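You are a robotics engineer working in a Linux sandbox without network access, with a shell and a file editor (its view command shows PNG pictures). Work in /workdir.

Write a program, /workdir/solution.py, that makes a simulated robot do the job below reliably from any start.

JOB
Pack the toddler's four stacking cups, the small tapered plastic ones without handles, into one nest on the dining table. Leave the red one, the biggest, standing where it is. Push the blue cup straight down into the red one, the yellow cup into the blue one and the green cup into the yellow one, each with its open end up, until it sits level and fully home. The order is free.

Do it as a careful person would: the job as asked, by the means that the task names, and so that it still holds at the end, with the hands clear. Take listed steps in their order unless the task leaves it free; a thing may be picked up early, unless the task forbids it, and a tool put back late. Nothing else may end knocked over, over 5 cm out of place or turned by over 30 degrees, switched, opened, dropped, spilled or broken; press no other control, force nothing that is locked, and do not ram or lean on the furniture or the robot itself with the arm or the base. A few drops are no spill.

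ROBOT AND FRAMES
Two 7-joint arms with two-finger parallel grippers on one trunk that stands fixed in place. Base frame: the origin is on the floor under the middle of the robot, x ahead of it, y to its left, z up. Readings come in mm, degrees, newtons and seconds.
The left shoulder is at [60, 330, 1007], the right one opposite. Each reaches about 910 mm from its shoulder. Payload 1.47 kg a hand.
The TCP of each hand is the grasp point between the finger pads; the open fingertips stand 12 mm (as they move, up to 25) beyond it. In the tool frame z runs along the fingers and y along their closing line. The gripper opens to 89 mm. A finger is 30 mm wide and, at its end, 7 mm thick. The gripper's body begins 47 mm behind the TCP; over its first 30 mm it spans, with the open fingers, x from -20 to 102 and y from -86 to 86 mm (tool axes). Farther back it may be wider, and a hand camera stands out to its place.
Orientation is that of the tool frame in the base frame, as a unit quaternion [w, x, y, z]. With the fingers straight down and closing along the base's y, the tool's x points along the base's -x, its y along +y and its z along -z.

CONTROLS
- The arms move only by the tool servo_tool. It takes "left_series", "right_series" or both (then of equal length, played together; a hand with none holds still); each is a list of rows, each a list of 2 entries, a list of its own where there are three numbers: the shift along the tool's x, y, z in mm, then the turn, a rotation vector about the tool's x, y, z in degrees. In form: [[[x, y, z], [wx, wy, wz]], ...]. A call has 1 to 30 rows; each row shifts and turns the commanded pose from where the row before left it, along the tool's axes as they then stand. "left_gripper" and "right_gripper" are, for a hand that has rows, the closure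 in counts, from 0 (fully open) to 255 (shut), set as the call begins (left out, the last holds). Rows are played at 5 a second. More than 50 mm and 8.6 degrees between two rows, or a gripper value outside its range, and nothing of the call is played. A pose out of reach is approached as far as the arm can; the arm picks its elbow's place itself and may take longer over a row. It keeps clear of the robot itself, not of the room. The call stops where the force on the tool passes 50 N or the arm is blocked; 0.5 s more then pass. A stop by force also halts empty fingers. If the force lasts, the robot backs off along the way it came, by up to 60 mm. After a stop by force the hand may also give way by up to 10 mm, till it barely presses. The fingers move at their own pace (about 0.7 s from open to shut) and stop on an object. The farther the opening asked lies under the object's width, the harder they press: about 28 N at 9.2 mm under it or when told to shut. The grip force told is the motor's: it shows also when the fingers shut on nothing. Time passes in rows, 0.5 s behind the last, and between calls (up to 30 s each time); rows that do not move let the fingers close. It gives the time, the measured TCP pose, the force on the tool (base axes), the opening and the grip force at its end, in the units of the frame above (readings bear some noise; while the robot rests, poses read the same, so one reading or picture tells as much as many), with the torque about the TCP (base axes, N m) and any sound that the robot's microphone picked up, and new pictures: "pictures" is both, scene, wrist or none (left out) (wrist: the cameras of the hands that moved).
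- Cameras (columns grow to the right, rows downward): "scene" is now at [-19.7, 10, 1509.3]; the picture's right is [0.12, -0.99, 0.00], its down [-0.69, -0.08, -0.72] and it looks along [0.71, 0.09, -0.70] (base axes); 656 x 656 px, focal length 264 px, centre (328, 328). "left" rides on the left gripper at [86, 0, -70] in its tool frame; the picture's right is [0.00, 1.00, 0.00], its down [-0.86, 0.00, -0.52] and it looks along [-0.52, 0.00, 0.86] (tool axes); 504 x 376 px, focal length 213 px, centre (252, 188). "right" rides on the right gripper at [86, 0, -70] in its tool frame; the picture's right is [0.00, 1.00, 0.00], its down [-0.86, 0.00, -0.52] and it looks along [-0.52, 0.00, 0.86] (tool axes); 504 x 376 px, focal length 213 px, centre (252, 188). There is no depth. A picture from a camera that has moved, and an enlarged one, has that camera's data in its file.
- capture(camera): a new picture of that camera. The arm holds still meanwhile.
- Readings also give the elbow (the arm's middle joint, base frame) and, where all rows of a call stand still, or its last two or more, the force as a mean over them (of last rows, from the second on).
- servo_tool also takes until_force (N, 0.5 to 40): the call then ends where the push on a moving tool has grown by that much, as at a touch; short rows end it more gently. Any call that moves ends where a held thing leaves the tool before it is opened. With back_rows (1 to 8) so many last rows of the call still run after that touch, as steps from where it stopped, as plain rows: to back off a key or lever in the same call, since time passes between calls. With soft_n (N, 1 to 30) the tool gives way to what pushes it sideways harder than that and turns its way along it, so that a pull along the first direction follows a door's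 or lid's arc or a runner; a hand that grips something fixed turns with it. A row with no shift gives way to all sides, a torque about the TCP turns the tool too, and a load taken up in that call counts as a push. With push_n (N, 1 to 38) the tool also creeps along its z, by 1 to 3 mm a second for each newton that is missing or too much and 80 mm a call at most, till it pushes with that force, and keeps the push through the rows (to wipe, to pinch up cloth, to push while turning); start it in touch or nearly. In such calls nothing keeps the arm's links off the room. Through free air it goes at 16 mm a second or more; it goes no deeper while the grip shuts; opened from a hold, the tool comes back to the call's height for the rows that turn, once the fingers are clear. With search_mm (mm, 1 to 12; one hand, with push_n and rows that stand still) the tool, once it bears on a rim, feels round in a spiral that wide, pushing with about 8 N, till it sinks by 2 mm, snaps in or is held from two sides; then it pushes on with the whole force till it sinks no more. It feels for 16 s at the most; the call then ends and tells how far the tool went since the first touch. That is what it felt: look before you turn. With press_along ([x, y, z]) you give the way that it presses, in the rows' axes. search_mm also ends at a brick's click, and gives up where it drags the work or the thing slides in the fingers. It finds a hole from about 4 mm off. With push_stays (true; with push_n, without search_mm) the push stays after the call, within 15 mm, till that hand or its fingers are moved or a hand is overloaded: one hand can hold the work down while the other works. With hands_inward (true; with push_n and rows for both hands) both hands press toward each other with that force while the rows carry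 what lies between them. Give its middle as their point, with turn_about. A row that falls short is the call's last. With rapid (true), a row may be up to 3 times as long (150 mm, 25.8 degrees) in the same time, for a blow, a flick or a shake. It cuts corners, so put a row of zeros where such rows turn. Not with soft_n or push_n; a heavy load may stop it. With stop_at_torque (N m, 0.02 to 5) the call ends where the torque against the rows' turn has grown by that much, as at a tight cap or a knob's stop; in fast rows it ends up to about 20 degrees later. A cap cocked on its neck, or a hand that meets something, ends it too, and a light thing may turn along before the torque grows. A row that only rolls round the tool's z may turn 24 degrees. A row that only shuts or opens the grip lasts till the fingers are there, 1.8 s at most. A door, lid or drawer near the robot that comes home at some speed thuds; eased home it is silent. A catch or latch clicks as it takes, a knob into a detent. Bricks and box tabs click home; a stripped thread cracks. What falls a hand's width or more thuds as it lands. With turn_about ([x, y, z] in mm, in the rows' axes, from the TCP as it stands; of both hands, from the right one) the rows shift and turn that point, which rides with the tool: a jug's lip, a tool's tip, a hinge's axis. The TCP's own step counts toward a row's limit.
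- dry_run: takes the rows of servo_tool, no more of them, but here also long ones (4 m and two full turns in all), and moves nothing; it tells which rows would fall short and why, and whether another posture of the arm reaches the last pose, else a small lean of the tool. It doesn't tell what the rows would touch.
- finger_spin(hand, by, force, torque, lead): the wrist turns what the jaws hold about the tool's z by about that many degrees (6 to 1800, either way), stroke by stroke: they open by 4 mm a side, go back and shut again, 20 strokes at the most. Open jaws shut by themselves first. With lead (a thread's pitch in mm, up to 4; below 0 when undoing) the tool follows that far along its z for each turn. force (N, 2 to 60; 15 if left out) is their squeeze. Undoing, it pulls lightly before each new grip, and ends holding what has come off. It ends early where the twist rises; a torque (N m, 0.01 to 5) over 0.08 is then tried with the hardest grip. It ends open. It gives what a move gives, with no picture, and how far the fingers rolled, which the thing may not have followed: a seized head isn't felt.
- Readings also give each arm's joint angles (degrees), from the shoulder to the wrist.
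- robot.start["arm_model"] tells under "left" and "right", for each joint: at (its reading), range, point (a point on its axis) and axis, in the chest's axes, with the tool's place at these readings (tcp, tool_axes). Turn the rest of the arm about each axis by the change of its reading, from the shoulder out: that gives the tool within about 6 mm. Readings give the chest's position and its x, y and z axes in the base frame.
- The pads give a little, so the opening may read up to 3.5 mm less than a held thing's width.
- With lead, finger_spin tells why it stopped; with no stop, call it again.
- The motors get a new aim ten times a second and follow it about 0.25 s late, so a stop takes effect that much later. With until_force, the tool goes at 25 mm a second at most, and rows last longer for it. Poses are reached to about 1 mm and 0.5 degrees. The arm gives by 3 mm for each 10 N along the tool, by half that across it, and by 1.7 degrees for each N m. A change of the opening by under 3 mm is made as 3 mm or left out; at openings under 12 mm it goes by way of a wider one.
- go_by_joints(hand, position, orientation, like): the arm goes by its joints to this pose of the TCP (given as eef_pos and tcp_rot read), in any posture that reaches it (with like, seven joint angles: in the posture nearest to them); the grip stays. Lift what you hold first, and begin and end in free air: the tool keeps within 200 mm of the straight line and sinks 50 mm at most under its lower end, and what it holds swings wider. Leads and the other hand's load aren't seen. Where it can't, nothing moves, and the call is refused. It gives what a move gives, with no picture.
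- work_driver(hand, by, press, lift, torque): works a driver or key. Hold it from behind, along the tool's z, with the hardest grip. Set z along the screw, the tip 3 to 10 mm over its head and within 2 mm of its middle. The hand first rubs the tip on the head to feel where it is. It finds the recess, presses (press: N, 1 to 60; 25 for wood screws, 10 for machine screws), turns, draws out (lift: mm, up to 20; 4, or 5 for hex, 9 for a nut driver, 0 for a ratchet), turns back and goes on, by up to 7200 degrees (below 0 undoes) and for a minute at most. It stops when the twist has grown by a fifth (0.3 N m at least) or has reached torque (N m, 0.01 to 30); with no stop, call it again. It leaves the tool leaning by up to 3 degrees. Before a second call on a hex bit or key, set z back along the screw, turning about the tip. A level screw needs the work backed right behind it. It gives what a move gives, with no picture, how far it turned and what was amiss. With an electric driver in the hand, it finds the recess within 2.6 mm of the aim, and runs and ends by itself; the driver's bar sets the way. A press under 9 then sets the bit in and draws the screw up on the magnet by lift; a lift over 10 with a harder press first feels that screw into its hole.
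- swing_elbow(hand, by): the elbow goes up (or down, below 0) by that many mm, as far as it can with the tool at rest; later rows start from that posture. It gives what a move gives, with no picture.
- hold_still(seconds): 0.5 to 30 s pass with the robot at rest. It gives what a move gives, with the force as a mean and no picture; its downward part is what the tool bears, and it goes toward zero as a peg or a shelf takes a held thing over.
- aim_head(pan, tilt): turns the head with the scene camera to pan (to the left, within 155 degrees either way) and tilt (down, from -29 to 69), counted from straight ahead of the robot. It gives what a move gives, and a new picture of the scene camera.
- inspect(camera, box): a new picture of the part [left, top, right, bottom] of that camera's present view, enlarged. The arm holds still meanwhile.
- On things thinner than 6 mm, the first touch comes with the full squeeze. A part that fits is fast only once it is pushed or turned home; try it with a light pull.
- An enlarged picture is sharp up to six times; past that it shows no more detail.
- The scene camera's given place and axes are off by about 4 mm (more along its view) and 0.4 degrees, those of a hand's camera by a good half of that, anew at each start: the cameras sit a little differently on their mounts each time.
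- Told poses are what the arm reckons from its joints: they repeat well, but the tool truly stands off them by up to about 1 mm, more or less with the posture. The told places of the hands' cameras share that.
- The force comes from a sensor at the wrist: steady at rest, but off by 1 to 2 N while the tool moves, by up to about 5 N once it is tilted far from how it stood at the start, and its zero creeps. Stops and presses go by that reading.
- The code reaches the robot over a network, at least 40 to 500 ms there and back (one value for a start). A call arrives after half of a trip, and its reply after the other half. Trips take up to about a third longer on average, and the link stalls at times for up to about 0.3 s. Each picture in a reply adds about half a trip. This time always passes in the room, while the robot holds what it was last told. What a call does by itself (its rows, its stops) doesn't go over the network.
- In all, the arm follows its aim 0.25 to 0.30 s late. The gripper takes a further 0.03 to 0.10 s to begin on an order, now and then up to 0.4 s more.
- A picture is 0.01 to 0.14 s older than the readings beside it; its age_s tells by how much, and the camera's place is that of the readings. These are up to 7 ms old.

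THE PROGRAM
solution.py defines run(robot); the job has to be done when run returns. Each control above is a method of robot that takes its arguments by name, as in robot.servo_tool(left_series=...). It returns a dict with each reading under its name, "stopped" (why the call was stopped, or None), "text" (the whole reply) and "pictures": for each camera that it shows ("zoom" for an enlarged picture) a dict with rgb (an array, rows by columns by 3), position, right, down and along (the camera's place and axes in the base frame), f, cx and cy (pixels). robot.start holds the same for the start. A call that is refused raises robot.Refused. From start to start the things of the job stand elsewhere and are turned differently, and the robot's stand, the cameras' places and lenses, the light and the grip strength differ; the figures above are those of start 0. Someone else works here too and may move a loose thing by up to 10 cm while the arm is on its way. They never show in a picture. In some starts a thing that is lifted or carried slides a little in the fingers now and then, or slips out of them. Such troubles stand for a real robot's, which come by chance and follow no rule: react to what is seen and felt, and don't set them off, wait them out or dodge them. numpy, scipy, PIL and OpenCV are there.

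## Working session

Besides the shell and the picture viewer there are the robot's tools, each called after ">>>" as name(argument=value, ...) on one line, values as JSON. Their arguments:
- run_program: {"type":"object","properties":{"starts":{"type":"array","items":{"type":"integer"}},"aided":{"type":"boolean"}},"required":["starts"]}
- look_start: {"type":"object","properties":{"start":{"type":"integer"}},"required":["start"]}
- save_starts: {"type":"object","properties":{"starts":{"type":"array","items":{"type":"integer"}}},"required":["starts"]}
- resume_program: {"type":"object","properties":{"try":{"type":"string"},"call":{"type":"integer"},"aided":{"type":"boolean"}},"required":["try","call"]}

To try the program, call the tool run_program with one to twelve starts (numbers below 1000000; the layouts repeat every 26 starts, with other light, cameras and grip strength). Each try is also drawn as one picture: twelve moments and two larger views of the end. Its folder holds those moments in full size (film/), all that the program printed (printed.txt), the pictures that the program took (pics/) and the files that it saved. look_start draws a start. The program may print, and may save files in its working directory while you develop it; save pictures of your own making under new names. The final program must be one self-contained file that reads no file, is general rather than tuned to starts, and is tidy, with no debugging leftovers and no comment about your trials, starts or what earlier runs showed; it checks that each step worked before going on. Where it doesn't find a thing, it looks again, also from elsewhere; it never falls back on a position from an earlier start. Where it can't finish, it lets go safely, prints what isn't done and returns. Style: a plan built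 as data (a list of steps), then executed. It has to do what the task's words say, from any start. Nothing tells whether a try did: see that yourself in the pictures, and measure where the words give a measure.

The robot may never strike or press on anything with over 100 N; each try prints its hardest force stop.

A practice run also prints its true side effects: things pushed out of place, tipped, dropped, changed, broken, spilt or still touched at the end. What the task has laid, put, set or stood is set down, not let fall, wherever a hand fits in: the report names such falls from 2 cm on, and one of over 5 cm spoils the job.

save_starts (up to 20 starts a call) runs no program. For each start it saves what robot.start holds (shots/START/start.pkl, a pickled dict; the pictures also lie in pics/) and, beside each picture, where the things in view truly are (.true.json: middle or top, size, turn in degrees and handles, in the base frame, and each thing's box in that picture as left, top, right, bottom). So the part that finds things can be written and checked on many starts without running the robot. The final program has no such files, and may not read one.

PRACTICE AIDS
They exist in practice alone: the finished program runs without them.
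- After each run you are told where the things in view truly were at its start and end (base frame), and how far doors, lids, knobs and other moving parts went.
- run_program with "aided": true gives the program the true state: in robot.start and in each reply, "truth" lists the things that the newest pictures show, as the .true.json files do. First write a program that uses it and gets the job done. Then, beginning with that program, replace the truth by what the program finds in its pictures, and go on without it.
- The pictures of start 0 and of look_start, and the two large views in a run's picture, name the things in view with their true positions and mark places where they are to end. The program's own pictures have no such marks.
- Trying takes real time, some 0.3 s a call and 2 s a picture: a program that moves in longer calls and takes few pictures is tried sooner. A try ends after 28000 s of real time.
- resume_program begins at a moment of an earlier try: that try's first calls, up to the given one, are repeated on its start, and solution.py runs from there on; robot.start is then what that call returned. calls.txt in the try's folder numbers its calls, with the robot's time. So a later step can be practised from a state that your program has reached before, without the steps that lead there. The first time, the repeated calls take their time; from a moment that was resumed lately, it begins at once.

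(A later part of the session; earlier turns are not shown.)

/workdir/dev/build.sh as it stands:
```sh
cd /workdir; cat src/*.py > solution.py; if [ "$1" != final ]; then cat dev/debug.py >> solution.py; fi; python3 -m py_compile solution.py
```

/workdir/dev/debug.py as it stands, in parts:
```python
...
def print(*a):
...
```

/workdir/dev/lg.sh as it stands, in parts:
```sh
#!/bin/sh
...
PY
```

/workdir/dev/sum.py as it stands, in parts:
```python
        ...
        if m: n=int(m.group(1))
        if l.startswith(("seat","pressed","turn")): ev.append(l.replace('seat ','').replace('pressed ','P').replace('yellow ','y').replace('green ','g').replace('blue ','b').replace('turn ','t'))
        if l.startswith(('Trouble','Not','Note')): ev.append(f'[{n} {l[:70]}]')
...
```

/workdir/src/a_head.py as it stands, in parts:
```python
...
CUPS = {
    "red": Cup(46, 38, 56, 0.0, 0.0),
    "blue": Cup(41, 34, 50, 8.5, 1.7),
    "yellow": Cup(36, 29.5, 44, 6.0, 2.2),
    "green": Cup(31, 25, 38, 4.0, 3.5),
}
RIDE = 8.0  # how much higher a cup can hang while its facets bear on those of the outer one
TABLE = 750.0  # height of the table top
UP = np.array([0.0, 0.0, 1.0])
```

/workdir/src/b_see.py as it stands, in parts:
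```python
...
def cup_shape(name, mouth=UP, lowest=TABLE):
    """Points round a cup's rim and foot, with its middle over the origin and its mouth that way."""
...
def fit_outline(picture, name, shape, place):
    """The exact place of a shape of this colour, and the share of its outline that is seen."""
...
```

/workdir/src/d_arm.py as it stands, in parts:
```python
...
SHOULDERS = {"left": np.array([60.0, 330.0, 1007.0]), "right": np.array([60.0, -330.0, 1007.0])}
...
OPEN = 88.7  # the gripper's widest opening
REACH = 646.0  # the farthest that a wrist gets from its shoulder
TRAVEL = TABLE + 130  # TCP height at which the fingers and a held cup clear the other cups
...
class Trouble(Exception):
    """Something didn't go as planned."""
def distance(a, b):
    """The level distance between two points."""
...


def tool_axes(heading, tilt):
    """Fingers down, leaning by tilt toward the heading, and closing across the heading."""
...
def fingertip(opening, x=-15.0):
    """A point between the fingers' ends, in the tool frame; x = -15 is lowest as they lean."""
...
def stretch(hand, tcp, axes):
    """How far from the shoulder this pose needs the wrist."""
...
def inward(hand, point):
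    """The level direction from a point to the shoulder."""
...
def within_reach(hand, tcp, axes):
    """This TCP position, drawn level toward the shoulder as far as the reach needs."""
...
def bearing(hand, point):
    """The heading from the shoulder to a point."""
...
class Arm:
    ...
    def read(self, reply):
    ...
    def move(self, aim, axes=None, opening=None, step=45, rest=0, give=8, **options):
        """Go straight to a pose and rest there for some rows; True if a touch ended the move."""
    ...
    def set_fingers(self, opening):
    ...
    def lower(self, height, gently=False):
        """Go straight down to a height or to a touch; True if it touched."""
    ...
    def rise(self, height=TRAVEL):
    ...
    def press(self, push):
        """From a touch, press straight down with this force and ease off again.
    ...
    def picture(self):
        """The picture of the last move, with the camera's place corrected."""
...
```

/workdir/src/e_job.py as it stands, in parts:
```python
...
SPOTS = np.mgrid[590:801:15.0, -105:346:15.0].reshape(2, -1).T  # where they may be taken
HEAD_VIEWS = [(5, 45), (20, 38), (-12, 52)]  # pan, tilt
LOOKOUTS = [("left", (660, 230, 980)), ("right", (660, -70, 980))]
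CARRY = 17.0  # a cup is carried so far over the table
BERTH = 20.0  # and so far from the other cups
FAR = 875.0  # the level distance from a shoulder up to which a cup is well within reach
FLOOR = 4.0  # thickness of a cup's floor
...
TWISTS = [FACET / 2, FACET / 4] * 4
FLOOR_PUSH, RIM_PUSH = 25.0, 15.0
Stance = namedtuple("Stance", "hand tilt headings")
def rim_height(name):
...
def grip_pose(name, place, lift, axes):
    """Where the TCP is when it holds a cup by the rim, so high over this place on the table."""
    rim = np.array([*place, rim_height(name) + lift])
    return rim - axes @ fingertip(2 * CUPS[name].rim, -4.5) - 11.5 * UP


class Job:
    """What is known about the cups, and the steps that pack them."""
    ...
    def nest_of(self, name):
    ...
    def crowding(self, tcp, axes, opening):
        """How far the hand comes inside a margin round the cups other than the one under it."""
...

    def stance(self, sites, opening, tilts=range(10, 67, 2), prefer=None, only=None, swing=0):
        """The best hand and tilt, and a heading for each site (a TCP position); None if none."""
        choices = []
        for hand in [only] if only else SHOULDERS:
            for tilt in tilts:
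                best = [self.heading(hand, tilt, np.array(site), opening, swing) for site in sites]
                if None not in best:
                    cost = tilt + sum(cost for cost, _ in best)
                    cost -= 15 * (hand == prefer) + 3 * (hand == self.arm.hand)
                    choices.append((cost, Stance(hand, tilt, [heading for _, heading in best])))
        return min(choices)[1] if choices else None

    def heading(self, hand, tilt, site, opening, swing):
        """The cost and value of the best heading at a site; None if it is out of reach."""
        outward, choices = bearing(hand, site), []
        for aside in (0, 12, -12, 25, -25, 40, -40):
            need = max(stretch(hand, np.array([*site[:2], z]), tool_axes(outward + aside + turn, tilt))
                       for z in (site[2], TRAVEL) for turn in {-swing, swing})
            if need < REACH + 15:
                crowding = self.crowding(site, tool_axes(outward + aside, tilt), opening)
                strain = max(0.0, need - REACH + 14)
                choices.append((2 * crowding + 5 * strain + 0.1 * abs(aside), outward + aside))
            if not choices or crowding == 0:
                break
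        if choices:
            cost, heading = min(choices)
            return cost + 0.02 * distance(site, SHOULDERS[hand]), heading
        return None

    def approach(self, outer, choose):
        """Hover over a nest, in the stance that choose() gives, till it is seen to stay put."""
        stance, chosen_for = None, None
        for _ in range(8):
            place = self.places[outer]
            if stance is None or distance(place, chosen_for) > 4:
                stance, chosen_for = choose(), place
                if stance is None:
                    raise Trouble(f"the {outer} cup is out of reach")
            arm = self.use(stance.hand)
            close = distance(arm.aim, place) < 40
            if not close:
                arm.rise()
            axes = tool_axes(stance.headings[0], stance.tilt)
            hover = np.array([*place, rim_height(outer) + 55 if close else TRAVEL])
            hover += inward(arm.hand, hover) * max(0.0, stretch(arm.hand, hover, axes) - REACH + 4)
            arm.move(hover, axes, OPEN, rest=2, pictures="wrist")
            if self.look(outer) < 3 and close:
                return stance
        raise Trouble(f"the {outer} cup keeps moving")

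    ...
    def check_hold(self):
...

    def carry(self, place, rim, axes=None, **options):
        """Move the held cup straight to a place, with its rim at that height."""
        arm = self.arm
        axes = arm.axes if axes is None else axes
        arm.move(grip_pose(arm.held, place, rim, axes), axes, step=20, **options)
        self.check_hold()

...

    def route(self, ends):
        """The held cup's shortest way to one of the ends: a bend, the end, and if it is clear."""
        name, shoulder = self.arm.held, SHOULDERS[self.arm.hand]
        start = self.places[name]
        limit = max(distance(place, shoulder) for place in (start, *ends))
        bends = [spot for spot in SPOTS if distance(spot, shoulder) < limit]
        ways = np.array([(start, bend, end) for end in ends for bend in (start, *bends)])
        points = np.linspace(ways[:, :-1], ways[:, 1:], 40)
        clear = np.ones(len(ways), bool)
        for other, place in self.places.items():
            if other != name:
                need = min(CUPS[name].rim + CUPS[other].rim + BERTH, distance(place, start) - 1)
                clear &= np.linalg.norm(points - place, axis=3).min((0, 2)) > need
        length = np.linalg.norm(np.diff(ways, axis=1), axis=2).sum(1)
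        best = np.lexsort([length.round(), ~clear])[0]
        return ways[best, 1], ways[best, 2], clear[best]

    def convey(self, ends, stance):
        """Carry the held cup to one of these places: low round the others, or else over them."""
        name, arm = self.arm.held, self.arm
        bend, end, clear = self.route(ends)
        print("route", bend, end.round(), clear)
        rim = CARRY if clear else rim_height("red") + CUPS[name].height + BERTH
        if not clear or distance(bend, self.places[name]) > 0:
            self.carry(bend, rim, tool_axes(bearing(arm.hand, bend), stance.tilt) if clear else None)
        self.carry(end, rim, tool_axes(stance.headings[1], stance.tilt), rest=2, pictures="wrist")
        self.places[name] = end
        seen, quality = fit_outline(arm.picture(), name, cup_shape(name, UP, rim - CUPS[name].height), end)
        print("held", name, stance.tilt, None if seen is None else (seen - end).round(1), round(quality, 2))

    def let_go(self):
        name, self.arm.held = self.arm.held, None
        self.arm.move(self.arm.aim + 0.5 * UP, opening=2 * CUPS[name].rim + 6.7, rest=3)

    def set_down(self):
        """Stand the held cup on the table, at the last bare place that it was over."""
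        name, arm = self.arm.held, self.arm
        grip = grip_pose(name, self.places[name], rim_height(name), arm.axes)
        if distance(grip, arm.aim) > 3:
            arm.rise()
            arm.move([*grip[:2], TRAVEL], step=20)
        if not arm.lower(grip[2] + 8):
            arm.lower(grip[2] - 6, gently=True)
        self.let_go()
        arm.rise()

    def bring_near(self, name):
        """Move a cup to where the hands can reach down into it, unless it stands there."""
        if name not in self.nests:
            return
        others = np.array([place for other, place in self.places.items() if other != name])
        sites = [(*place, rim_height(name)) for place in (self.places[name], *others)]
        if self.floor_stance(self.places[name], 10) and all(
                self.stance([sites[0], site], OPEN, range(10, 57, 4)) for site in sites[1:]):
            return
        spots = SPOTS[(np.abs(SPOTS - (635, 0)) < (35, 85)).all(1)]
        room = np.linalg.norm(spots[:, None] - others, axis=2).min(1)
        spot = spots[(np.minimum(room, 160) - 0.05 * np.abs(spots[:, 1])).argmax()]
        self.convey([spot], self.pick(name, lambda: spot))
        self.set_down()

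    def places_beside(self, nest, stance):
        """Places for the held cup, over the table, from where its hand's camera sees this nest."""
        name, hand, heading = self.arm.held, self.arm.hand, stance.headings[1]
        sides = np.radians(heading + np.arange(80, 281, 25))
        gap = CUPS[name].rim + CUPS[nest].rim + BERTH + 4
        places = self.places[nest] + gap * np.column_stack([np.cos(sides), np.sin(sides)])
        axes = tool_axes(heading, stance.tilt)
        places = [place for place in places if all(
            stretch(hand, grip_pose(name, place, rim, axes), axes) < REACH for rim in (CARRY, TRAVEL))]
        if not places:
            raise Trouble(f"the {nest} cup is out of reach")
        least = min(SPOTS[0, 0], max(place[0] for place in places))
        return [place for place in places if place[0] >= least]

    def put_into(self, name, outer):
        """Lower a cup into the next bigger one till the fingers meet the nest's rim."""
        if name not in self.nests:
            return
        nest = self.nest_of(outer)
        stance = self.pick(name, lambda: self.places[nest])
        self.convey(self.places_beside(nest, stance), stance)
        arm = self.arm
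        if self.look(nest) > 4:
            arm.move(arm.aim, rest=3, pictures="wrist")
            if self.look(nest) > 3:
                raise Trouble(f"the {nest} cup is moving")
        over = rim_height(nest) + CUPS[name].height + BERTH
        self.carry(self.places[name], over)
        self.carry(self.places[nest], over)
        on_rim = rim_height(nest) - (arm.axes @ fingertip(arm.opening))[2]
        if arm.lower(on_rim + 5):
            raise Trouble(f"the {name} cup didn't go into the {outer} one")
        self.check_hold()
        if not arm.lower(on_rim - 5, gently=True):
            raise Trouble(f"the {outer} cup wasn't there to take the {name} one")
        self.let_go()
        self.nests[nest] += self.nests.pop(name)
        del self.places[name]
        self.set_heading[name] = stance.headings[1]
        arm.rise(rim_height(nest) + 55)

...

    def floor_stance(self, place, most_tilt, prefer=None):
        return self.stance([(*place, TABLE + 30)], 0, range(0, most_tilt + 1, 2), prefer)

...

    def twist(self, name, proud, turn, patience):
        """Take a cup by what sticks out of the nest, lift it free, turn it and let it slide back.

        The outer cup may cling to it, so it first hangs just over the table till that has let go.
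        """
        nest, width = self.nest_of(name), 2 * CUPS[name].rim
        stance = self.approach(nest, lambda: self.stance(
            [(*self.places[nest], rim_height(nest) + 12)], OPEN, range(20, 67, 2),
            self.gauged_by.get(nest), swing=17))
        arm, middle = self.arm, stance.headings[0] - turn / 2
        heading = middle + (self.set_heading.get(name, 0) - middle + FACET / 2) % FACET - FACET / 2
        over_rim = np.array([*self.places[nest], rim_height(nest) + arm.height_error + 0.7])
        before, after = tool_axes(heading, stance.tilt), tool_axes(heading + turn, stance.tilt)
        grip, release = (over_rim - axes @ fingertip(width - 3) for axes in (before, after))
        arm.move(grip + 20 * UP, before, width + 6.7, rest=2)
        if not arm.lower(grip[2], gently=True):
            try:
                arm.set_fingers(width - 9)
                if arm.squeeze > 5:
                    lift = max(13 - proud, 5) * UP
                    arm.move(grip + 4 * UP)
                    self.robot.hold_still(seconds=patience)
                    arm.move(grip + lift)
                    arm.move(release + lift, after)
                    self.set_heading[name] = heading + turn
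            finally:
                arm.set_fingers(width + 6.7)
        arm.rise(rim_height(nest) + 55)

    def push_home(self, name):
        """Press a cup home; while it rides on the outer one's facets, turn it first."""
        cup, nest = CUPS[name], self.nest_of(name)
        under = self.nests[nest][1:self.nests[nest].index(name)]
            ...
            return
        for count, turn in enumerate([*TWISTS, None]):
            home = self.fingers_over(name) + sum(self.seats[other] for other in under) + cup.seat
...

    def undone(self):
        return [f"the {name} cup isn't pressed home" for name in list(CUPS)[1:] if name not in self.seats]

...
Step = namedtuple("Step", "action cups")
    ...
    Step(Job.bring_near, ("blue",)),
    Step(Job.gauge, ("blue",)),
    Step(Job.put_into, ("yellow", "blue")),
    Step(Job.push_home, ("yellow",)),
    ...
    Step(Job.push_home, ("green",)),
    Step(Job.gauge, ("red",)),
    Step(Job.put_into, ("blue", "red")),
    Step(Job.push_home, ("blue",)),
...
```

```bash
cd /workdir && python3 - <<'E'
p='/workdir/src/e_job.py'; s=open(p).read()
def sub(a,b):
    global s
    assert a in s,a
    s=s.replace(a,b)
def rep(a,b,new):
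    global s
    i=s.index(a); j=s.index(b,i) if b else len(s)
    s=s[:i]+new+s[j:]
sub("    return rim - axes @ fingertip(2 * CUPS[name].rim, -4.5) - 11.5 * UP","    return rim - axes @ (fingertip(2 * CUPS[name].rim, -4.5) - [0, 0, 11.5])")
sub("tilts=range(10, 67, 2), prefer=None, only=None, swing=0):","tilts=range(10, 67, 2), swing=0):")
sub("for hand in [only] if only else SHOULDERS:","for hand in SHOULDERS:")
sub('''                    cost = tilt + sum(cost for cost, _ in best)
                    cost -= 15 * (hand == prefer) + 3 * (hand == self.arm.hand)
''','''                    cost = tilt + sum(cost for cost, _ in best) + 12 * (hand != self.arm.hand)
''')
sub("if need < REACH + 15:","if need < REACH + 5:")
sub('''            hover += inward(arm.hand, hover) * max(0.0, stretch(arm.hand, hover, axes) - REACH + 4)
            arm.move(hover, axes, OPEN, rest=2, pictures="wrist")
''','''            arm.move(within_reach(arm.hand, hover, axes), axes, OPEN, rest=2, pictures="wrist")
''')
sub("close = distance(arm.aim, place) < 40","close = distance(arm.aim, place) < 45")
rep('    def carry(self','    def route','''    def carry(self, place, lift, axes=None, **options):
        """Move the held cup straight to a place, with its foot so high over the table."""
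        arm = self.arm
        axes = arm.axes if axes is None else axes
        aim = within_reach(arm.hand, grip_pose(arm.held, place, lift, axes), axes)
        arm.move(aim, axes, step=20, **options)
        self.check_hold()

    def close_on(self, name, grip):
        """Lower the open fingers round a cup, to this TCP position, and shut them on it."""
        arm, width = self.arm, 2 * CUPS[name].rim
        arm.move(within_reach(arm.hand, grip + 30 * UP, arm.axes), opening=min(width + 14, OPEN), rest=1)
        if arm.lower(grip[2]):
            raise Trouble(f"the fingers met something at the {name} cup")
        arm.held = name
        arm.set_fingers(width - 15)

    def stretched_to(self, name):
        """The stance that gets closest to a far cup."""
        hand = min(SHOULDERS, key=lambda hand: distance(SHOULDERS[hand], self.places[name]))
        return Stance(hand, 60, [bearing(hand, self.places[name])])

    def draw_near(self, name):
        """Take a far cup by as much of its near side as the fingers get, and slide it closer."""
        arm, place = self.arm, self.places[name]
        excess = distance(place, SHOULDERS[arm.hand]) - FAR
        grip = within_reach(arm.hand, grip_pose(name, place, -4, arm.axes), arm.axes)
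        if excess < 0 or distance(grip, place) > CUPS[name].rim + 12:
            raise Trouble(f"the {name} cup can't be taken to its place")
        pull = (excess + 10) * inward(arm.hand, grip)
        try:
            self.close_on(name, grip)
            arm.move(arm.aim + pull + UP, step=5)
        finally:
            arm.held = None
            arm.set_fingers(OPEN)
        self.places[name] = place + pull[:2]
        arm.rise(rim_height(name) + 55)

    def pick(self, name, goal):
        """Lift a cup by its rim, in a stance that also serves at the place goal() gives."""
        def choose():
            sites = [(*self.places[name], rim_height(name)), (*goal(), rim_height(name) + 10)]
            return self.stance(sites, min(2 * CUPS[name].rim + 14, OPEN)) or self.stretched_to(name)

        for _ in range(3):
            stance = self.approach(name, choose)
            if len(stance.headings) == 2:
                grip = grip_pose(name, self.places[name], 0, self.arm.axes)
                self.close_on(name, within_reach(stance.hand, grip, self.arm.axes))
                self.check_hold()
                self.carry(self.places[name], CARRY)
                return stance
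            self.draw_near(name)
        raise Trouble(f"the {name} cup stays out of reach")

''')
rep('    def convey','    def let_go','''    def convey(self, ends, stance):
        """Carry the held cup to one of these places: low round the others, or else over them."""
        name, arm = self.arm.held, self.arm
        bend, end, clear = self.route(ends)
        print("route", bend, end.round(), clear)
        lift = CARRY if clear else CUPS["red"].height + BERTH
        if not clear:
            self.carry(self.places[name], lift)
        elif distance(bend, self.places[name]) > 0:
            self.carry(bend, lift, tool_axes(bearing(arm.hand, bend), stance.tilt))
        self.carry(end, lift, tool_axes(stance.headings[1], stance.tilt), rest=2, pictures="wrist")
        self.places[name] = end
        seen, quality = fit_outline(arm.picture(), name, cup_shape(name, UP, TABLE + lift), end)
        print("held", name, stance.tilt, None if seen is None else (seen - end).round(1), round(quality, 2))

''')
sub("grip = grip_pose(name, self.places[name], rim_height(name), arm.axes)\n        if distance(grip, arm.aim) > 3:","grip = grip_pose(name, self.places[name], 0, arm.axes)\n        if distance(grip, arm.aim) > 10:")
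rep('    def bring_near','    def places_beside','''    def bring_near(self, name):
        """Move a cup to where both hands can reach down into it, unless one of them will do."""
        if name not in self.nests or (np.abs(self.places[name] - MIDDLE) < (50, 100)).all():
            return
        others = np.array([place for other, place in self.places.items() if other != name])
        here, *sites = [(*place, rim_height(name)) for place in (self.places[name], *others)]
        if self.floor_stance(self.places[name], 10) and all(
                self.stance([here, site], OPEN, range(10, 57, 4)) for site in sites):
            return
        spots = SPOTS[(np.abs(SPOTS - MIDDLE) < (35, 85)).all(1)]
        room = np.linalg.norm(spots[:, None] - others, axis=2).min(1)
        spot = spots[(np.minimum(room, 160) - 0.05 * np.abs(spots[:, 1])).argmax()]
        self.convey([spot], self.pick(name, lambda: spot))
        self.set_down()

''')
sub("HEAD_VIEWS = ","MIDDLE = np.array([635.0, 0.0])  # both hands work upright here\nHEAD_VIEWS = ")
sub('''        places = [place for place in places if all(
            stretch(hand, grip_pose(name, place, rim, axes), axes) < REACH for rim in (CARRY, TRAVEL))]
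''','''        places = [place for place in places if all(
            stretch(hand, grip_pose(name, place, lift, axes), axes) < REACH - 3 for lift in (0, 80))]
''')
sub('''        over = rim_height(nest) + CUPS[name].height + BERTH
        self.carry(self.places[name], over)
        self.carry(self.places[nest], over)
''','''        for place in (self.places[name], self.places[nest]):
            self.carry(place, CUPS[nest].height + BERTH)
        if distance(arm.aim, grip_pose(name, self.places[nest], 0, arm.axes)) > 3:
            raise Trouble(f"the {nest} cup is out of reach")
''')
rep('    def floor_stance','    def twist','''    def floor_stance(self, place, most_tilt):
        return self.stance([(*place, TABLE + 30)], 0, range(0, most_tilt + 1, 2))

    def shut_tips_at(self, point):
        """The TCP position at which the shut fingers stand on this point."""
        axes = self.arm.axes
        tcp = point - axes @ fingertip(0, -17 * abs(axes[2, 0]))
        return np.array([*tcp[:2], point[2] + self.arm.height_error - (axes @ fingertip(0))[2]])

    def feel(self, point, spread):
        """Rest the shut fingertips on what is up to spread over this point; how far over it is."""
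        arm, tcp = self.arm, self.shut_tips_at(point)
        top = tcp[2] + spread + 3
        if arm.aim[2] > top + 3:
            arm.move([*tcp[:2], arm.aim[2]], opening=0, rest=3)
            if arm.lower(top):
                raise Trouble("the fingers met something too soon")
        if not arm.lower(tcp[2] - 4, gently=True):
            raise Trouble("the fingers felt nothing")
        return arm.tcp[2] - tcp[2]

    def gauge(self, nest):
        """Touch the bare table near a nest, to know exactly how high the fingertips are there."""
        arm, place = self.arm, self.places[nest]
        if arm.gauged_at is not None and distance(arm.gauged_at, place) < 50:
            return
        for spot in sorted(SPOTS, key=lambda spot: distance(spot, place)):
            point = np.array([*spot, TABLE])
            tcp = self.shut_tips_at(point)
            if (all(distance(spot, other) > 75 for other in self.places.values())
                    and not self.crowding(tcp, arm.axes, 0) and stretch(arm.hand, tcp, arm.axes) < REACH - 10):
                hover = arm.aim[2]
                arm.height_error += self.feel(point, 2)
                print("gauge", arm.hand, spot, round(arm.height_error, 1))
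                arm.gauged_at = place
                arm.rise(hover)
                return

    def push_points(self, name):
        """Hover over a nested cup; where to push it, at their height if it stood on the table.

        That is its floor, or both sides of its rim if it is filled or in the red cup, which
        may stand too far off to reach down into.
        """
        nest, cup = self.nest_of(name), CUPS[name]
        if name == self.nests[nest][-1] and nest != "red":
            self.approach(nest, lambda: self.floor_stance(self.places[nest], 20))
            return [np.array([*self.places[nest], TABLE + FLOOR])], FLOOR_PUSH
        self.approach(nest, lambda: self.stance([(*self.places[nest], rim_height(name) + 20)], 0))
        middle, side = np.array([*self.places[nest], rim_height(name)]), self.arm.axes[:, 1]
        return [middle + way * (cup.rim - 4.5) * side for way in (1, -1)], RIM_PUSH

''')
sub('''range(20, 67, 2),
            self.gauged_by.get(nest), swing=17))''','''range(20, 67, 2), swing=17))''')
rep('        for count, turn in enumerate','    def undone','''        seat = (sum(self.seats[other] for other in under) + cup.seat) * UP
        for count, turn in enumerate([*TWISTS, None]):
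            points, push = self.push_points(name)
            self.gauge(nest)
            for point in points:
                proud = self.feel(point + seat, RIDE)
                print("seat", name, round(proud, 1))
                if proud < cup.slack:
                    self.arm.press(push)
                    proud = self.feel(point + seat, RIDE)
                    print("pressed", name, round(proud, 1))
                self.arm.rise(rim_height(nest) + 55)
                if proud >= cup.slack:
                    break
            else:
                self.seats[name] = cup.seat + proud
                return
            if turn:
                print("turn", turn)
                self.twist(name, proud, turn, patience=8 + 3 * count)
        raise Trouble(f"the {name} cup won't go home")

''')
sub('''    Step(Job.gauge, ("blue",)),\n''','')
sub('''    Step(Job.gauge, ("red",)),\n''','')
open(p,'w').write(s)
E
sed -i 's/("seat","pressed","turn")/("seat","pressed","turn","gauge")/; s/.replace(.turn .,.t.))/.replace("turn ","t").replace("gauge ","G"))/' dev/sum.py; sh dev/build.sh
```

```text
(no output)
```

>>> run_program(starts=[29,31,32,33], aided=true)

```text
start 29: the program ran to its end; ended at 441 s after 241 calls; force stops 0; side effects: none; picture: runs/049_start29/film.png
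truly, at the start (base frame, mm): stacking cup middle [894.0, 67.0, 775.0], turned 37.0 degrees; stacking cup middle [613.0, 217.0, 778.0], turned -14.0 degrees; stacking cup middle [924.0, 193.0, 772.0], turned -75.0 degrees; stacking cup middle [755.0, 167.0, 769.0], turned 157.0 degrees
truly, at the end (base frame, mm): stacking cup middle [614.0, 215.0, 783.0], turned 65.0 degrees; stacking cup middle [614.0, 215.0, 778.0], turned -15.0 degrees; stacking cup middle [614.0, 215.0, 786.0], turned -79.0 degrees; stacking cup middle [614.0, 215.0, 788.0], turned -180.0 degrees
truly, parts that move: lunch box lid turns from 0 (shut) to 130 (open) degrees: -0 at the start, -0 to -0 on the way, -0 at the end
Trouble: the left arm didn't arrive: stopped in row 9 (left hand): the held thing left the tool; the commanded pose is now the measured one.
Trouble: the left arm didn't arrive: stopped in row 6 (left hand): the held thing left the tool; the commanded pose is now the measured one.
Trouble: the blue cup isn't where it was.
Trouble: the left arm didn't arrive: stopped in row 8 (left hand): the held thing left the tool; the commanded pose is now the measured one.
The four cups are nested and pressed home.
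END

start 31: the program ran to its end; ended at 283 s after 125 calls; force stops 0; side effects: none; picture: runs/049_start31/film.png
truly, at the start (base frame, mm): stacking cup middle [640.0, -27.0, 775.0], turned -142.0 degrees; stacking cup middle [805.0, 95.0, 778.0], turned 140.0 degrees; stacking cup middle [590.0, 356.0, 772.0], turned -114.0 degrees; stacking cup middle [652.0, 202.0, 769.0], turned 103.0 degrees
truly, at the end (base frame, mm): stacking cup middle [810.0, 92.0, 783.0], turned -109.0 degrees; stacking cup middle [810.0, 92.0, 778.0], turned 151.0 degrees; stacking cup middle [810.0, 92.0, 786.0], turned -119.0 degrees; stacking cup middle [810.0, 92.0, 787.0], turned 116.0 degrees
truly, parts that move: lunch box lid turns from 0 (shut) to 130 (open) degrees: -0 at the start, -0 to -0 on the way, -0 at the end
The four cups are nested and pressed home.
END

start 32: the program ran to its end; ended at 436 s after 215 calls; force stops 0; side effects: none; picture: runs/049_start32/film.png
truly, at the start (base frame, mm): stacking cup middle [586.0, -60.0, 775.0], turned 18.0 degrees; stacking cup middle [812.0, 10.0, 778.0], turned -79.0 degrees; stacking cup middle [730.0, 144.0, 772.0], turned 111.0 degrees; stacking cup middle [744.0, -121.0, 769.0], turned -137.0 degrees
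truly, at the end (base frame, mm): stacking cup middle [815.0, 1.0, 783.0], turned 51.0 degrees; stacking cup middle [815.0, 1.0, 778.0], turned -49.0 degrees; stacking cup middle [815.0, 1.0, 786.0], turned 131.0 degrees; stacking cup middle [815.0, 1.0, 787.0], turned -104.0 degrees
truly, parts that move: lunch box lid turns from 0 (shut) to 130 (open) degrees: -0 at the start, -0 to -0 on the way, -0 at the end
Trouble: the push didn't reach its force.
The four cups are nested and pressed home.
END

start 33: the program ran to its end; ended at 403 s after 213 calls; force stops 0; side effects: none; picture: runs/049_start33/film.png
truly, at the start (base frame, mm): stacking cup middle [829.0, 70.0, 775.0], turned -118.0 degrees; stacking cup middle [839.0, -54.0, 778.0], turned -93.0 degrees; stacking cup middle [665.0, 114.0, 772.0], turned -30.0 degrees; stacking cup middle [530.0, 46.0, 769.0], turned -80.0 degrees
truly, at the end (base frame, mm): stacking cup middle [839.0, -58.0, 783.0], turned -118.0 degrees; stacking cup middle [839.0, -58.0, 778.0], turned -63.0 degrees; stacking cup middle [839.0, -58.0, 786.0], turned -18.0 degrees; stacking cup middle [839.0, -58.0, 787.0], turned -74.0 degrees
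truly, parts that move: lunch box lid turns from 0 (shut) to 130 (open) degrees: -0 at the start, -0 to -0 on the way, -0 at the end
Trouble: the push didn't reach its force.
Trouble: the push didn't reach its force.
The four cups are nested and pressed home.
END
```

```bash
cd /workdir; python3 dev/sum.py 049; grep -h "^held" runs/049_*/log.txt | tr '\n' ';'; echo; sh dev/lg.sh 049_start31 100 125 | cut -c1-250
```

```text
049_start29 241 <11 STOP> [11 Trouble: the left arm didn't arrive: stopped in row 9 (left hand): the] <35 STOP> [35 Trouble: the left arm didn't arrive: stopped in row 6 (left hand): the] [49 Trouble: the blue cup isn't where it was.] Gleft [680. -15.] -1.2 y7.5 t11.25 y0.8 Py0.9 g4.8 t11.25 g5.3 t5.625 <136 STOP> g3.9 t11.25 g0.1 Pg0.3 <166 STOP> [166 Trouble: the left arm didn't arrive: stopped in row 8 (left hand): the] Gleft [680.  60.] -0.9 y0.1 Py-0.1 y-0.1 Py0.0 g1.1 Pg1.0 Gleft [695. 210.] -0.8 b-0.7 Pb-0.7 b-0.7 Pb-0.9 | maxtilt {'b': 3.0, 'g': 1.0, 'y': 1.0} | b[614,215,783]y65 r[614,215,778]y-15 y[614,215,786]y-79 g[614,215,788]y-180
049_start31 125 Gleft [590.  30.] 0.5 y0.2 Py0.2 g-0.3 Pg-0.5 Gleft [725.  90.] 0.2 b2.7 t11.25 b2.8 t5.625 b-0.9 Pb-1.1 b-0.7 Pb-1.1 | maxtilt {'b': 1.0, 'y': 1.0, 'g': 1.0, 'r': 1.0} | b[810,92,783]y-109 r[810,92,778]y151 y[810,92,786]y-119 g[810,92,787]y116
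049_start32 215 Gleft [635.   0.] -0.4 y6.4 t11.25 y0.2 Py0.7 Gright [635.   0.] -1.1 g0.4 Pg0.4 Gright [740.  45.] -1.3 b2.9 t11.25 b2.8 t5.625 b2.7 t11.25 b2.4 t5.625 <149 STOP> <150 STOP> b2.0 t11.25 b-1.0 Pb-1.1 b-1.1 [187 Trouble: the push didn't reach its force.] b-1.2 Pb-1.1 b-1.1 Pb-0.9 | maxtilt {'b': 3.0, 'y': 3.0, 'g': 3.0, 'r': 1.0} | b[815,1,783]y51 r[815,1,778]y-49 y[815,1,786]y131 g[815,1,787]y-104
049_start33 213 Gleft [710.   0.] -0.3 y4.5 t11.25 y0.5 Py0.4 g3.4 Pg1.8 Gright [770. -15.] 0.1 b1.9 t11.25 b2.0 t5.625 <135 STOP> b2.2 t11.25 b1.6 [164 Trouble: the push didn't reach its force.] b0.9 Pb0.5 b0.2 [185 Trouble: the push didn't reach its force.] b-0.4 Pb-0.9 b-0.9 Pb-0.9 | maxtilt {'y': 3.0, 'g': 3.0, 'b': 3.0, 'r': 1.0} | b[839,-58,783]y-118 r[839,-58,778]y-63 y[839,-58,786]y-18 g[839,-58,787]y-74
held blue 24 [-1.4 -0.4] 0.65;held yellow 38 [ 0.8 -0.3] 0.94;held yellow 10 [ 0.9 -0.5] 0.75;held green 10 [ 0.5 -1.4] 0.65;held blue 10 [ 1.5 -0.4] 0.75;held yellow 10 [ 0.7 -0.8] 0.71;held green 10 [ 0.1 -0.2] 0.6;held blue 22 [1.1 0.2] 0.77;held yellow 10 [ 1.  -0.8] 0.77;held green 10 [0.6 0. ] 0.65;held blue 34 [0.3 0.3] 0.9;held blue 56 [ 0.4 -0.4] 0.73;held yellow 10 [ 1.3 -0.9] 0.69;held green 10 [ 0.3 -1.7] 0.62;held blue 32 [ 0.6 -0.3] 0.75;
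100 push_home.twist l t231.7 [816.4,89.7,837.6] F[-0.2,-0.1,-0.6] w82.1 g27.7  | b[810,93,797]y-120T1 r[810,93,778]y152 y[810,93,800]y-130T1 g[810,93,802]y105T1
101 push_home.twist l t233.8 [816.6,90.0,838.1] F[-0.2,0.2,-0.5] w82.1 g27.1  | b[809,93,798]y-114T1 y[809,93,801]y-124T1 g[809,93,802]y111T1
102 push_home.twist.set_fingers l t235.8 [816.8,90.0,837.2] F[-0.2,-0.1,0.3] w88.9 g0.2  | b[810,93,783]y-109 r[810,93,778]y151 y[810,93,786]y-119 g[810,93,788]y116
103 push_home.twist.rise l t237.1 [816.5,89.8,861.2] F[-0.1,-0.1,0.5] w88.9 g0.1
104 push_home.push_points.approach l t238.7 [809.7,93.3,861.1] F[0.0,-0.3,0.3] w88.9 g0.0  see [red, blue, yellow, green] [809.1  94.2] 0.92
105 push_home.feel l t240.8 [795.3,59.3,861.2] F[0.2,0.1,0.0] w0.0 g22.8
106 push_home.feel.lower l t242.3 [795.5,59.7,847.2] F[-0.3,-0.2,0.3] w0.0 g22.5
107 push_home.feel.lower l t245.0 [795.0,59.4,835.9] F[-0.4,-0.1,0.9] w0.0 g22.6 TOUCH  seat blue -0.9
108 push_home.press l t246.6 [794.7,59.6,838.0] F[-0.2,0.0,0.1] w0.0 g22.8
109 push_home.press l t251.3 [793.5,60.2,836.0] F[-0.8,0.3,1.8] w0.0 g23.3 TOUCH  | b[809,93,783]y-110 r[809,93,778]y151 y[809,93,786]y-119 g[809,93,787]y116
110 push_home.press l t252.5 [795.2,58.4,838.5] F[-0.1,-0.1,0.4] w0.0 g22.3  | b[810,93,783]y-109 r[810,93,778]y151 y[810,93,786]y-119 g[810,93,788]y116
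111 push_home.feel.lower l t254.3 [795.6,59.2,835.7] F[-0.3,-0.3,1.1] w0.0 g23.0 TOUCH  | g[810,93,787]y116  pressed blue -1.1
112 push_home.rise l t255.7 [795.1,59.4,861.6] F[-0.3,0.0,0.4] w0.0 g22.8
113 push_home.feel l t257.7 [816.5,130.0,861.3] F[-0.1,-0.2,0.6] w0.0 g22.4
114 push_home.feel.lower l t259.2 [816.5,129.7,847.5] F[-0.3,-0.2,-0.1] w0.0 g22.7
115 push_home.feel.lower l t262.1 [816.8,129.7,836.1] F[-0.2,0.1,0.8] w0.0 g23.0 TOUCH  seat blue -0.7
116 push_home.press l t263.7 [816.8,129.8,837.8] F[0.0,-0.2,-0.1] w0.0 g22.6  | g[810,93,788]y116
117 push_home.press l t268.2 [815.3,131.5,835.6] F[-0.4,0.7,1.7] w0.0 g22.7 TOUCH  | b[810,94,783]y-109 r[810,94,778]y151 y[810,94,786]y-119 g[810,94,787]y116
118 push_home.press l t269.7 [816.8,128.4,838.5] F[-0.2,0.0,0.2] w0.0 g23.4  | b[810,92,783]y-109 r[810,92,778]y151 y[810,92,786]y-119 g[810,92,787]y116
119 push_home.feel.lower l t271.6 [817.3,128.6,835.7] F[-0.1,0.4,1.2] w0.0 g23.0 TOUCH  pressed blue -1.1
120 push_home.rise l t273.6 [817.2,129.0,859.8] F[-0.1,0.1,-0.1] w0.0 g22.7
121 survey.park.rise l t275.0 [816.8,128.8,879.7] F[0.0,0.1,0.8] w0.0 g22.6
122 survey.park l t278.3 [574.1,288.3,980.3] F[-0.3,0.2,0.1] w0.0 g22.5
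123 go_by survey.park l t280.5 [329.8,450.0,1080.5] F[-0.3,-0.4,0.1] w0.0 g22.8 J[-30.0,-52.1,-0.9,144.8,9.8,69.9,-32.6]
124 aim_h survey.views
125 inspe survey.views  see [red] None 0.0  see [red, blue] [813.1  88.3] 0.52  see [red, blue, yellow] [813.1  88.3] 0.52  see [red, blue, yellow, green] [813.1  88.3] 0.52  The four cups are nested and pressed home.  END
```

```bash
cd /workdir && sh dev/lg.sh 049_start32 92 190 | grep -v "approach\|\.rise" | sed -E 's/ [yg]\[[0-9,-]+\]y-?[0-9]+(T[0-9.]+)?//g; s/push_home\.//' | cut -c1-200
```

```text
92 gauge.feel.lower r t176.5 [734.9,42.6,777.2] F[0.8,0.0,-0.4] w0.0 g18.7 TOUCH  | b[810,8,787]y9T2 r[811,9,778]y-79  gauge right [740.  45.] -1.3
94 feel r t179.5 [820.2,-26.4,861.4] F[0.7,-0.1,-0.5] w0.0 g18.8
95 feel.lower r t180.7 [820.2,-26.1,846.6] F[0.6,-0.2,-0.4] w0.0 g18.3
96 feel.lower r t182.7 [820.3,-26.2,838.6] F[0.9,-0.3,0.7] w0.0 g18.6 TOUCH  | b[811,8,787]y9T2  seat blue 2.9
99 twist r t186.4 [813.0,9.3,846.1] F[0.8,-0.1,-0.6] w88.7 g0.0
100 twist.lower r t189.1 [813.8,9.7,825.4] F[0.6,0.0,-0.2] w88.7 g0.0
101 twist.set_fingers r t190.9 [813.7,9.8,826.7] F[0.7,0.0,2.0] w77.2 g19.0  |
102 twist r t192.5 [813.9,9.6,831.0] F[0.7,-0.3,-1.6] w77.2 g18.3  | b[811,8,792]y9T2 r[811,9,782]y-79
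103 hold_ twist  | b[811,8,791]y9T2
104 twist r t202.7 [813.8,9.7,836.4] F[0.7,-0.2,-1.4] w77.2 g18.3  | b[811,8,797]y9T2 r[811,9,787]y-79
105 twist r t203.8 [812.9,10.7,836.1] F[0.4,0.0,-1.2] w77.2 g18.9  | b[810,9,796]y20T3 r[811,9,787]y-68T1
106 twist.set_fingers r t205.4 [813.1,10.5,836.8] F[0.5,-0.3,-0.4] w88.7 g0.1  | b[812,6,787]y16T2 r[813,7,778]y-72
109 feel r t209.5 [822.1,-28.8,860.3] F[0.4,-0.1,-0.8] w0.0 g20.2
110 feel.lower r t210.8 [822.2,-28.6,846.3] F[0.7,0.0,-0.3] w0.0 g20.3
111 feel.lower r t212.5 [821.9,-28.7,838.5] F[0.7,0.1,0.2] w0.0 g20.3 TOUCH  seat blue 2.8
114 twist r t216.3 [815.6,6.5,846.8] F[0.5,0.0,-0.5] w88.7 g0.0
115 twist.lower r t218.9 [816.1,6.6,826.1] F[0.6,0.1,-0.5] w88.7 g0.0
116 twist.set_fingers r t220.6 [816.0,6.6,826.4] F[0.4,-0.1,-0.2] w81.6 g19.1
117 twist r t221.4 [815.9,6.5,830.2] F[0.8,-0.1,-1.5] w81.6 g18.8  | b[812,6,791]y16T2 r[813,7,782]y-72
118 hold_ twist  | r[813,7,781]y-72
119 twist r t234.1 [816.1,6.5,836.6] F[0.5,-0.1,-1.7] w81.6 g18.9  | b[812,6,797]y16T2 r[813,7,788]y-72
120 twist r t234.9 [815.9,7.3,837.0] F[0.3,0.3,-1.8] w81.6 g19.2  | b[812,6,798]y21T2 r[813,7,788]y-66
121 twist.set_fingers r t236.5 [816.0,6.5,836.5] F[0.2,-0.2,-0.6] w88.7 g0.2  | b[813,0,787]y21T2 r[814,1,778]y-66
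125 feel r t241.7 [822.9,-34.8,860.6] F[0.4,-0.1,-0.7] w0.0 g19.9
126 feel.lower r t242.9 [822.6,-34.9,845.1] F[0.1,-0.1,-0.9] w0.0 g20.2
127 feel.lower r t244.9 [823.4,-35.2,838.4] F[0.1,-0.2,0.2] w0.0 g20.3 TOUCH  seat blue 2.7
130 twist r t248.6 [815.9,2.0,846.4] F[0.3,0.0,-0.8] w88.7 g0.2
131 twist.lower r t251.2 [816.5,1.7,826.5] F[0.1,0.0,-0.6] w88.7 g0.1
132 twist.set_fingers r t253.1 [816.5,1.6,826.8] F[0.3,-0.1,0.1] w81.6 g19.2  | b[813,1,787]y22T2 r[814,2,778]y-66
133 twist r t254.0 [816.4,1.5,829.0] F[0.0,-0.1,-1.7] w81.6 g19.3  | b[813,1,789]y22T2 r[814,2,780]y-66
134 hold_ twist  | b[813,1,790]y22T2 r[814,2,781]y-66
135 twist r t269.6 [816.4,1.6,836.2] F[0.4,0.0,-2.1] w81.6 g19.1  | b[813,1,796]y22T2 r[814,2,787]y-66
136 twist r t270.6 [816.1,1.9,837.2] F[0.2,-0.5,-1.8] w81.6 g19.5  | b[813,1,797]y33T2 r[814,1,788]y-55
137 twist.set_fingers r t272.3 [816.2,2.4,836.9] F[0.4,0.0,-0.7] w88.7 g0.0  | b[810,3,787]y36T2 r[810,4,778]y-52
141 feel r t277.4 [819.1,-31.0,860.8] F[0.4,0.1,-0.9] w0.0 g20.0
142 feel.lower r t278.6 [819.4,-30.7,846.1] F[0.3,-0.1,-0.6] w0.0 g20.0
143 feel.lower r t280.6 [819.3,-31.0,838.1] F[0.2,0.0,0.4] w0.0 g20.7 TOUCH  |  seat blue 2.4
146 twist r t284.2 [812.4,4.7,846.5] F[0.3,-0.2,-0.6] w88.4 g0.1
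147 twist.lower r t286.9 [812.6,4.7,825.9] F[0.4,-0.2,-0.4] w88.4 g0.0
148 twist.set_fingers r t288.5 [812.9,5.1,827.4] F[-0.1,0.0,1.6] w80.1 g19.8  | b[810,4,787]y36T2 r[811,4,778]y-51
149 twist r t289.8 [813.1,5.1,832.6] F[0.1,0.0,2.1] w71.2 g0.8 STOP stopped in row 1 (right hand): the held thing left the to  | b[814,2,787]y40T2 r[815,3,778]y-48
150 twist r t290.4 [812.6,5.4,831.7] F[0.2,-0.4,0.6] w74.5 g0.3 STOP stopped in row 1 (right hand): the held thing left the t  | b[815,2,787]y40T2 r[815,2,778]y-48
151 twist r t291.2 [812.7,5.2,832.0] F[0.3,-0.4,1.7] w74.5 g0.1  |
152 hold_ twist  | b[815,2,787]y39T2
153 twist r t310.5 [812.9,4.8,841.0] F[0.1,-0.3,-0.9] w74.5 g0.1  | b[814,2,787]y39T2
154 twist r t311.4 [813.3,5.2,840.7] F[0.3,-0.5,-0.4] w74.5 g0.0
155 twist.set_fingers r t313.8 [813.3,6.3,839.3] F[0.3,-0.3,-0.5] w88.7 g0.1
159 feel r t319.4 [824.0,-34.1,863.8] F[0.2,0.0,-0.7] w0.0 g19.9
160 feel.lower r t320.8 [823.9,-33.7,848.8] F[0.4,-0.2,-0.5] w0.0 g19.8
161 feel.lower r t323.2 [824.6,-33.9,837.7] F[0.4,-0.1,0.2] w0.0 g20.5 TOUCH  | b[815,2,787]y39T2  seat blue 2.0
164 twist r t327.1 [816.6,2.5,847.5] F[0.1,0.2,-1.0] w88.4 g0.0
165 twist.lower r t329.7 [817.0,2.6,826.2] F[0.3,0.2,-0.8] w88.4 g0.0
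166 twist.set_fingers r t331.5 [817.0,2.6,826.7] F[0.1,0.3,-0.5] w76.3 g18.7  | b[815,3,787]y39T2 r[815,4,778]y-48
167 twist r t333.1 [816.9,2.2,830.8] F[0.3,0.0,-2.2] w76.3 g18.4  | b[815,3,791]y39T2 r[815,3,782]y-48
168 hold_ twist  | r[814,4,778]y-48
169 twist r t354.6 [816.6,2.0,837.7] F[0.0,0.3,-2.0] w76.3 g19.1  | b[815,2,798]y39T2
170 twist r t355.6 [816.3,3.4,838.3] F[0.2,-0.1,-1.6] w76.3 g18.3  | b[814,3,799]y50T2 r[815,4,778]y-48
171 twist.set_fingers r t358.0 [816.2,3.2,837.0] F[0.2,0.0,-0.6] w88.7 g0.0  | b[814,3,783]y51 r[814,3,778]y-49
174 feel r t361.9 [823.1,-33.2,860.7] F[0.2,0.0,-0.8] w0.0 g18.5
175 feel.lower r t363.1 [823.2,-32.7,846.2] F[0.2,0.0,-0.6] w0.0 g18.8
176 feel.lower r t365.3 [823.6,-33.5,834.7] F[0.2,-0.2,0.0] w0.0 g18.7 TOUCH  | b[815,3,783]y51 r[815,3,778]y-49  seat blue -1.0
177 press r t366.6 [823.4,-33.5,837.0] F[0.1,0.2,-0.6] w0.0 g18.4
178 press r t370.8 [822.2,-33.9,834.1] F[-0.8,0.2,1.4] w0.0 g18.7 TOUCH  | b[815,2,783]y51 r[815,2,778]y-49
179 press r t371.6 [823.9,-33.0,838.0] F[0.4,-0.1,-0.6] w0.0 g18.4
180 feel.lower r t373.2 [823.7,-33.2,834.6] F[0.1,-0.2,0.0] w0.0 g18.5 TOUCH  pressed blue -1.1
182 feel r t375.6 [793.8,33.2,860.9] F[0.3,-0.3,-0.8] w0.0 g18.0
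183 feel.lower r t376.9 [794.1,33.3,846.7] F[0.1,-0.1,-0.6] w0.0 g18.6
184 feel.lower r t379.3 [794.7,33.7,834.6] F[-0.1,-0.2,0.0] w0.0 g18.6 TOUCH  | b[816,2,783]y51 r[816,2,778]y-49  seat blue -1.1
185 press r t380.5 [794.5,33.8,836.4] F[0.0,-0.2,-0.7] w0.0 g18.1  |
186 press r t384.5 [792.6,33.7,833.5] F[-0.4,0.6,13.9] w0.0 g18.1  | b[816,2,783]y50 r[816,2,778]y-50
187 press r t386.1 [794.6,33.7,837.8] F[0.0,0.1,-1.0] w0.0 g18.5  | b[816,2,783]y51 r[816,2,778]y-49  Trouble: the push didnt reach its force.
189 survey.park r t390.8 [563.6,-208.1,980.2] F[0.0,0.1,-0.7] w0.0 g18.6
190 go_by survey.park r t392.6 [330.5,-449.9,1079.8] F[-0.2,0.1,-0.9] w0.0 g18.9 J[-31.0,-51.8,-0.3,144.7,10.6,70.0,-33.2]
```

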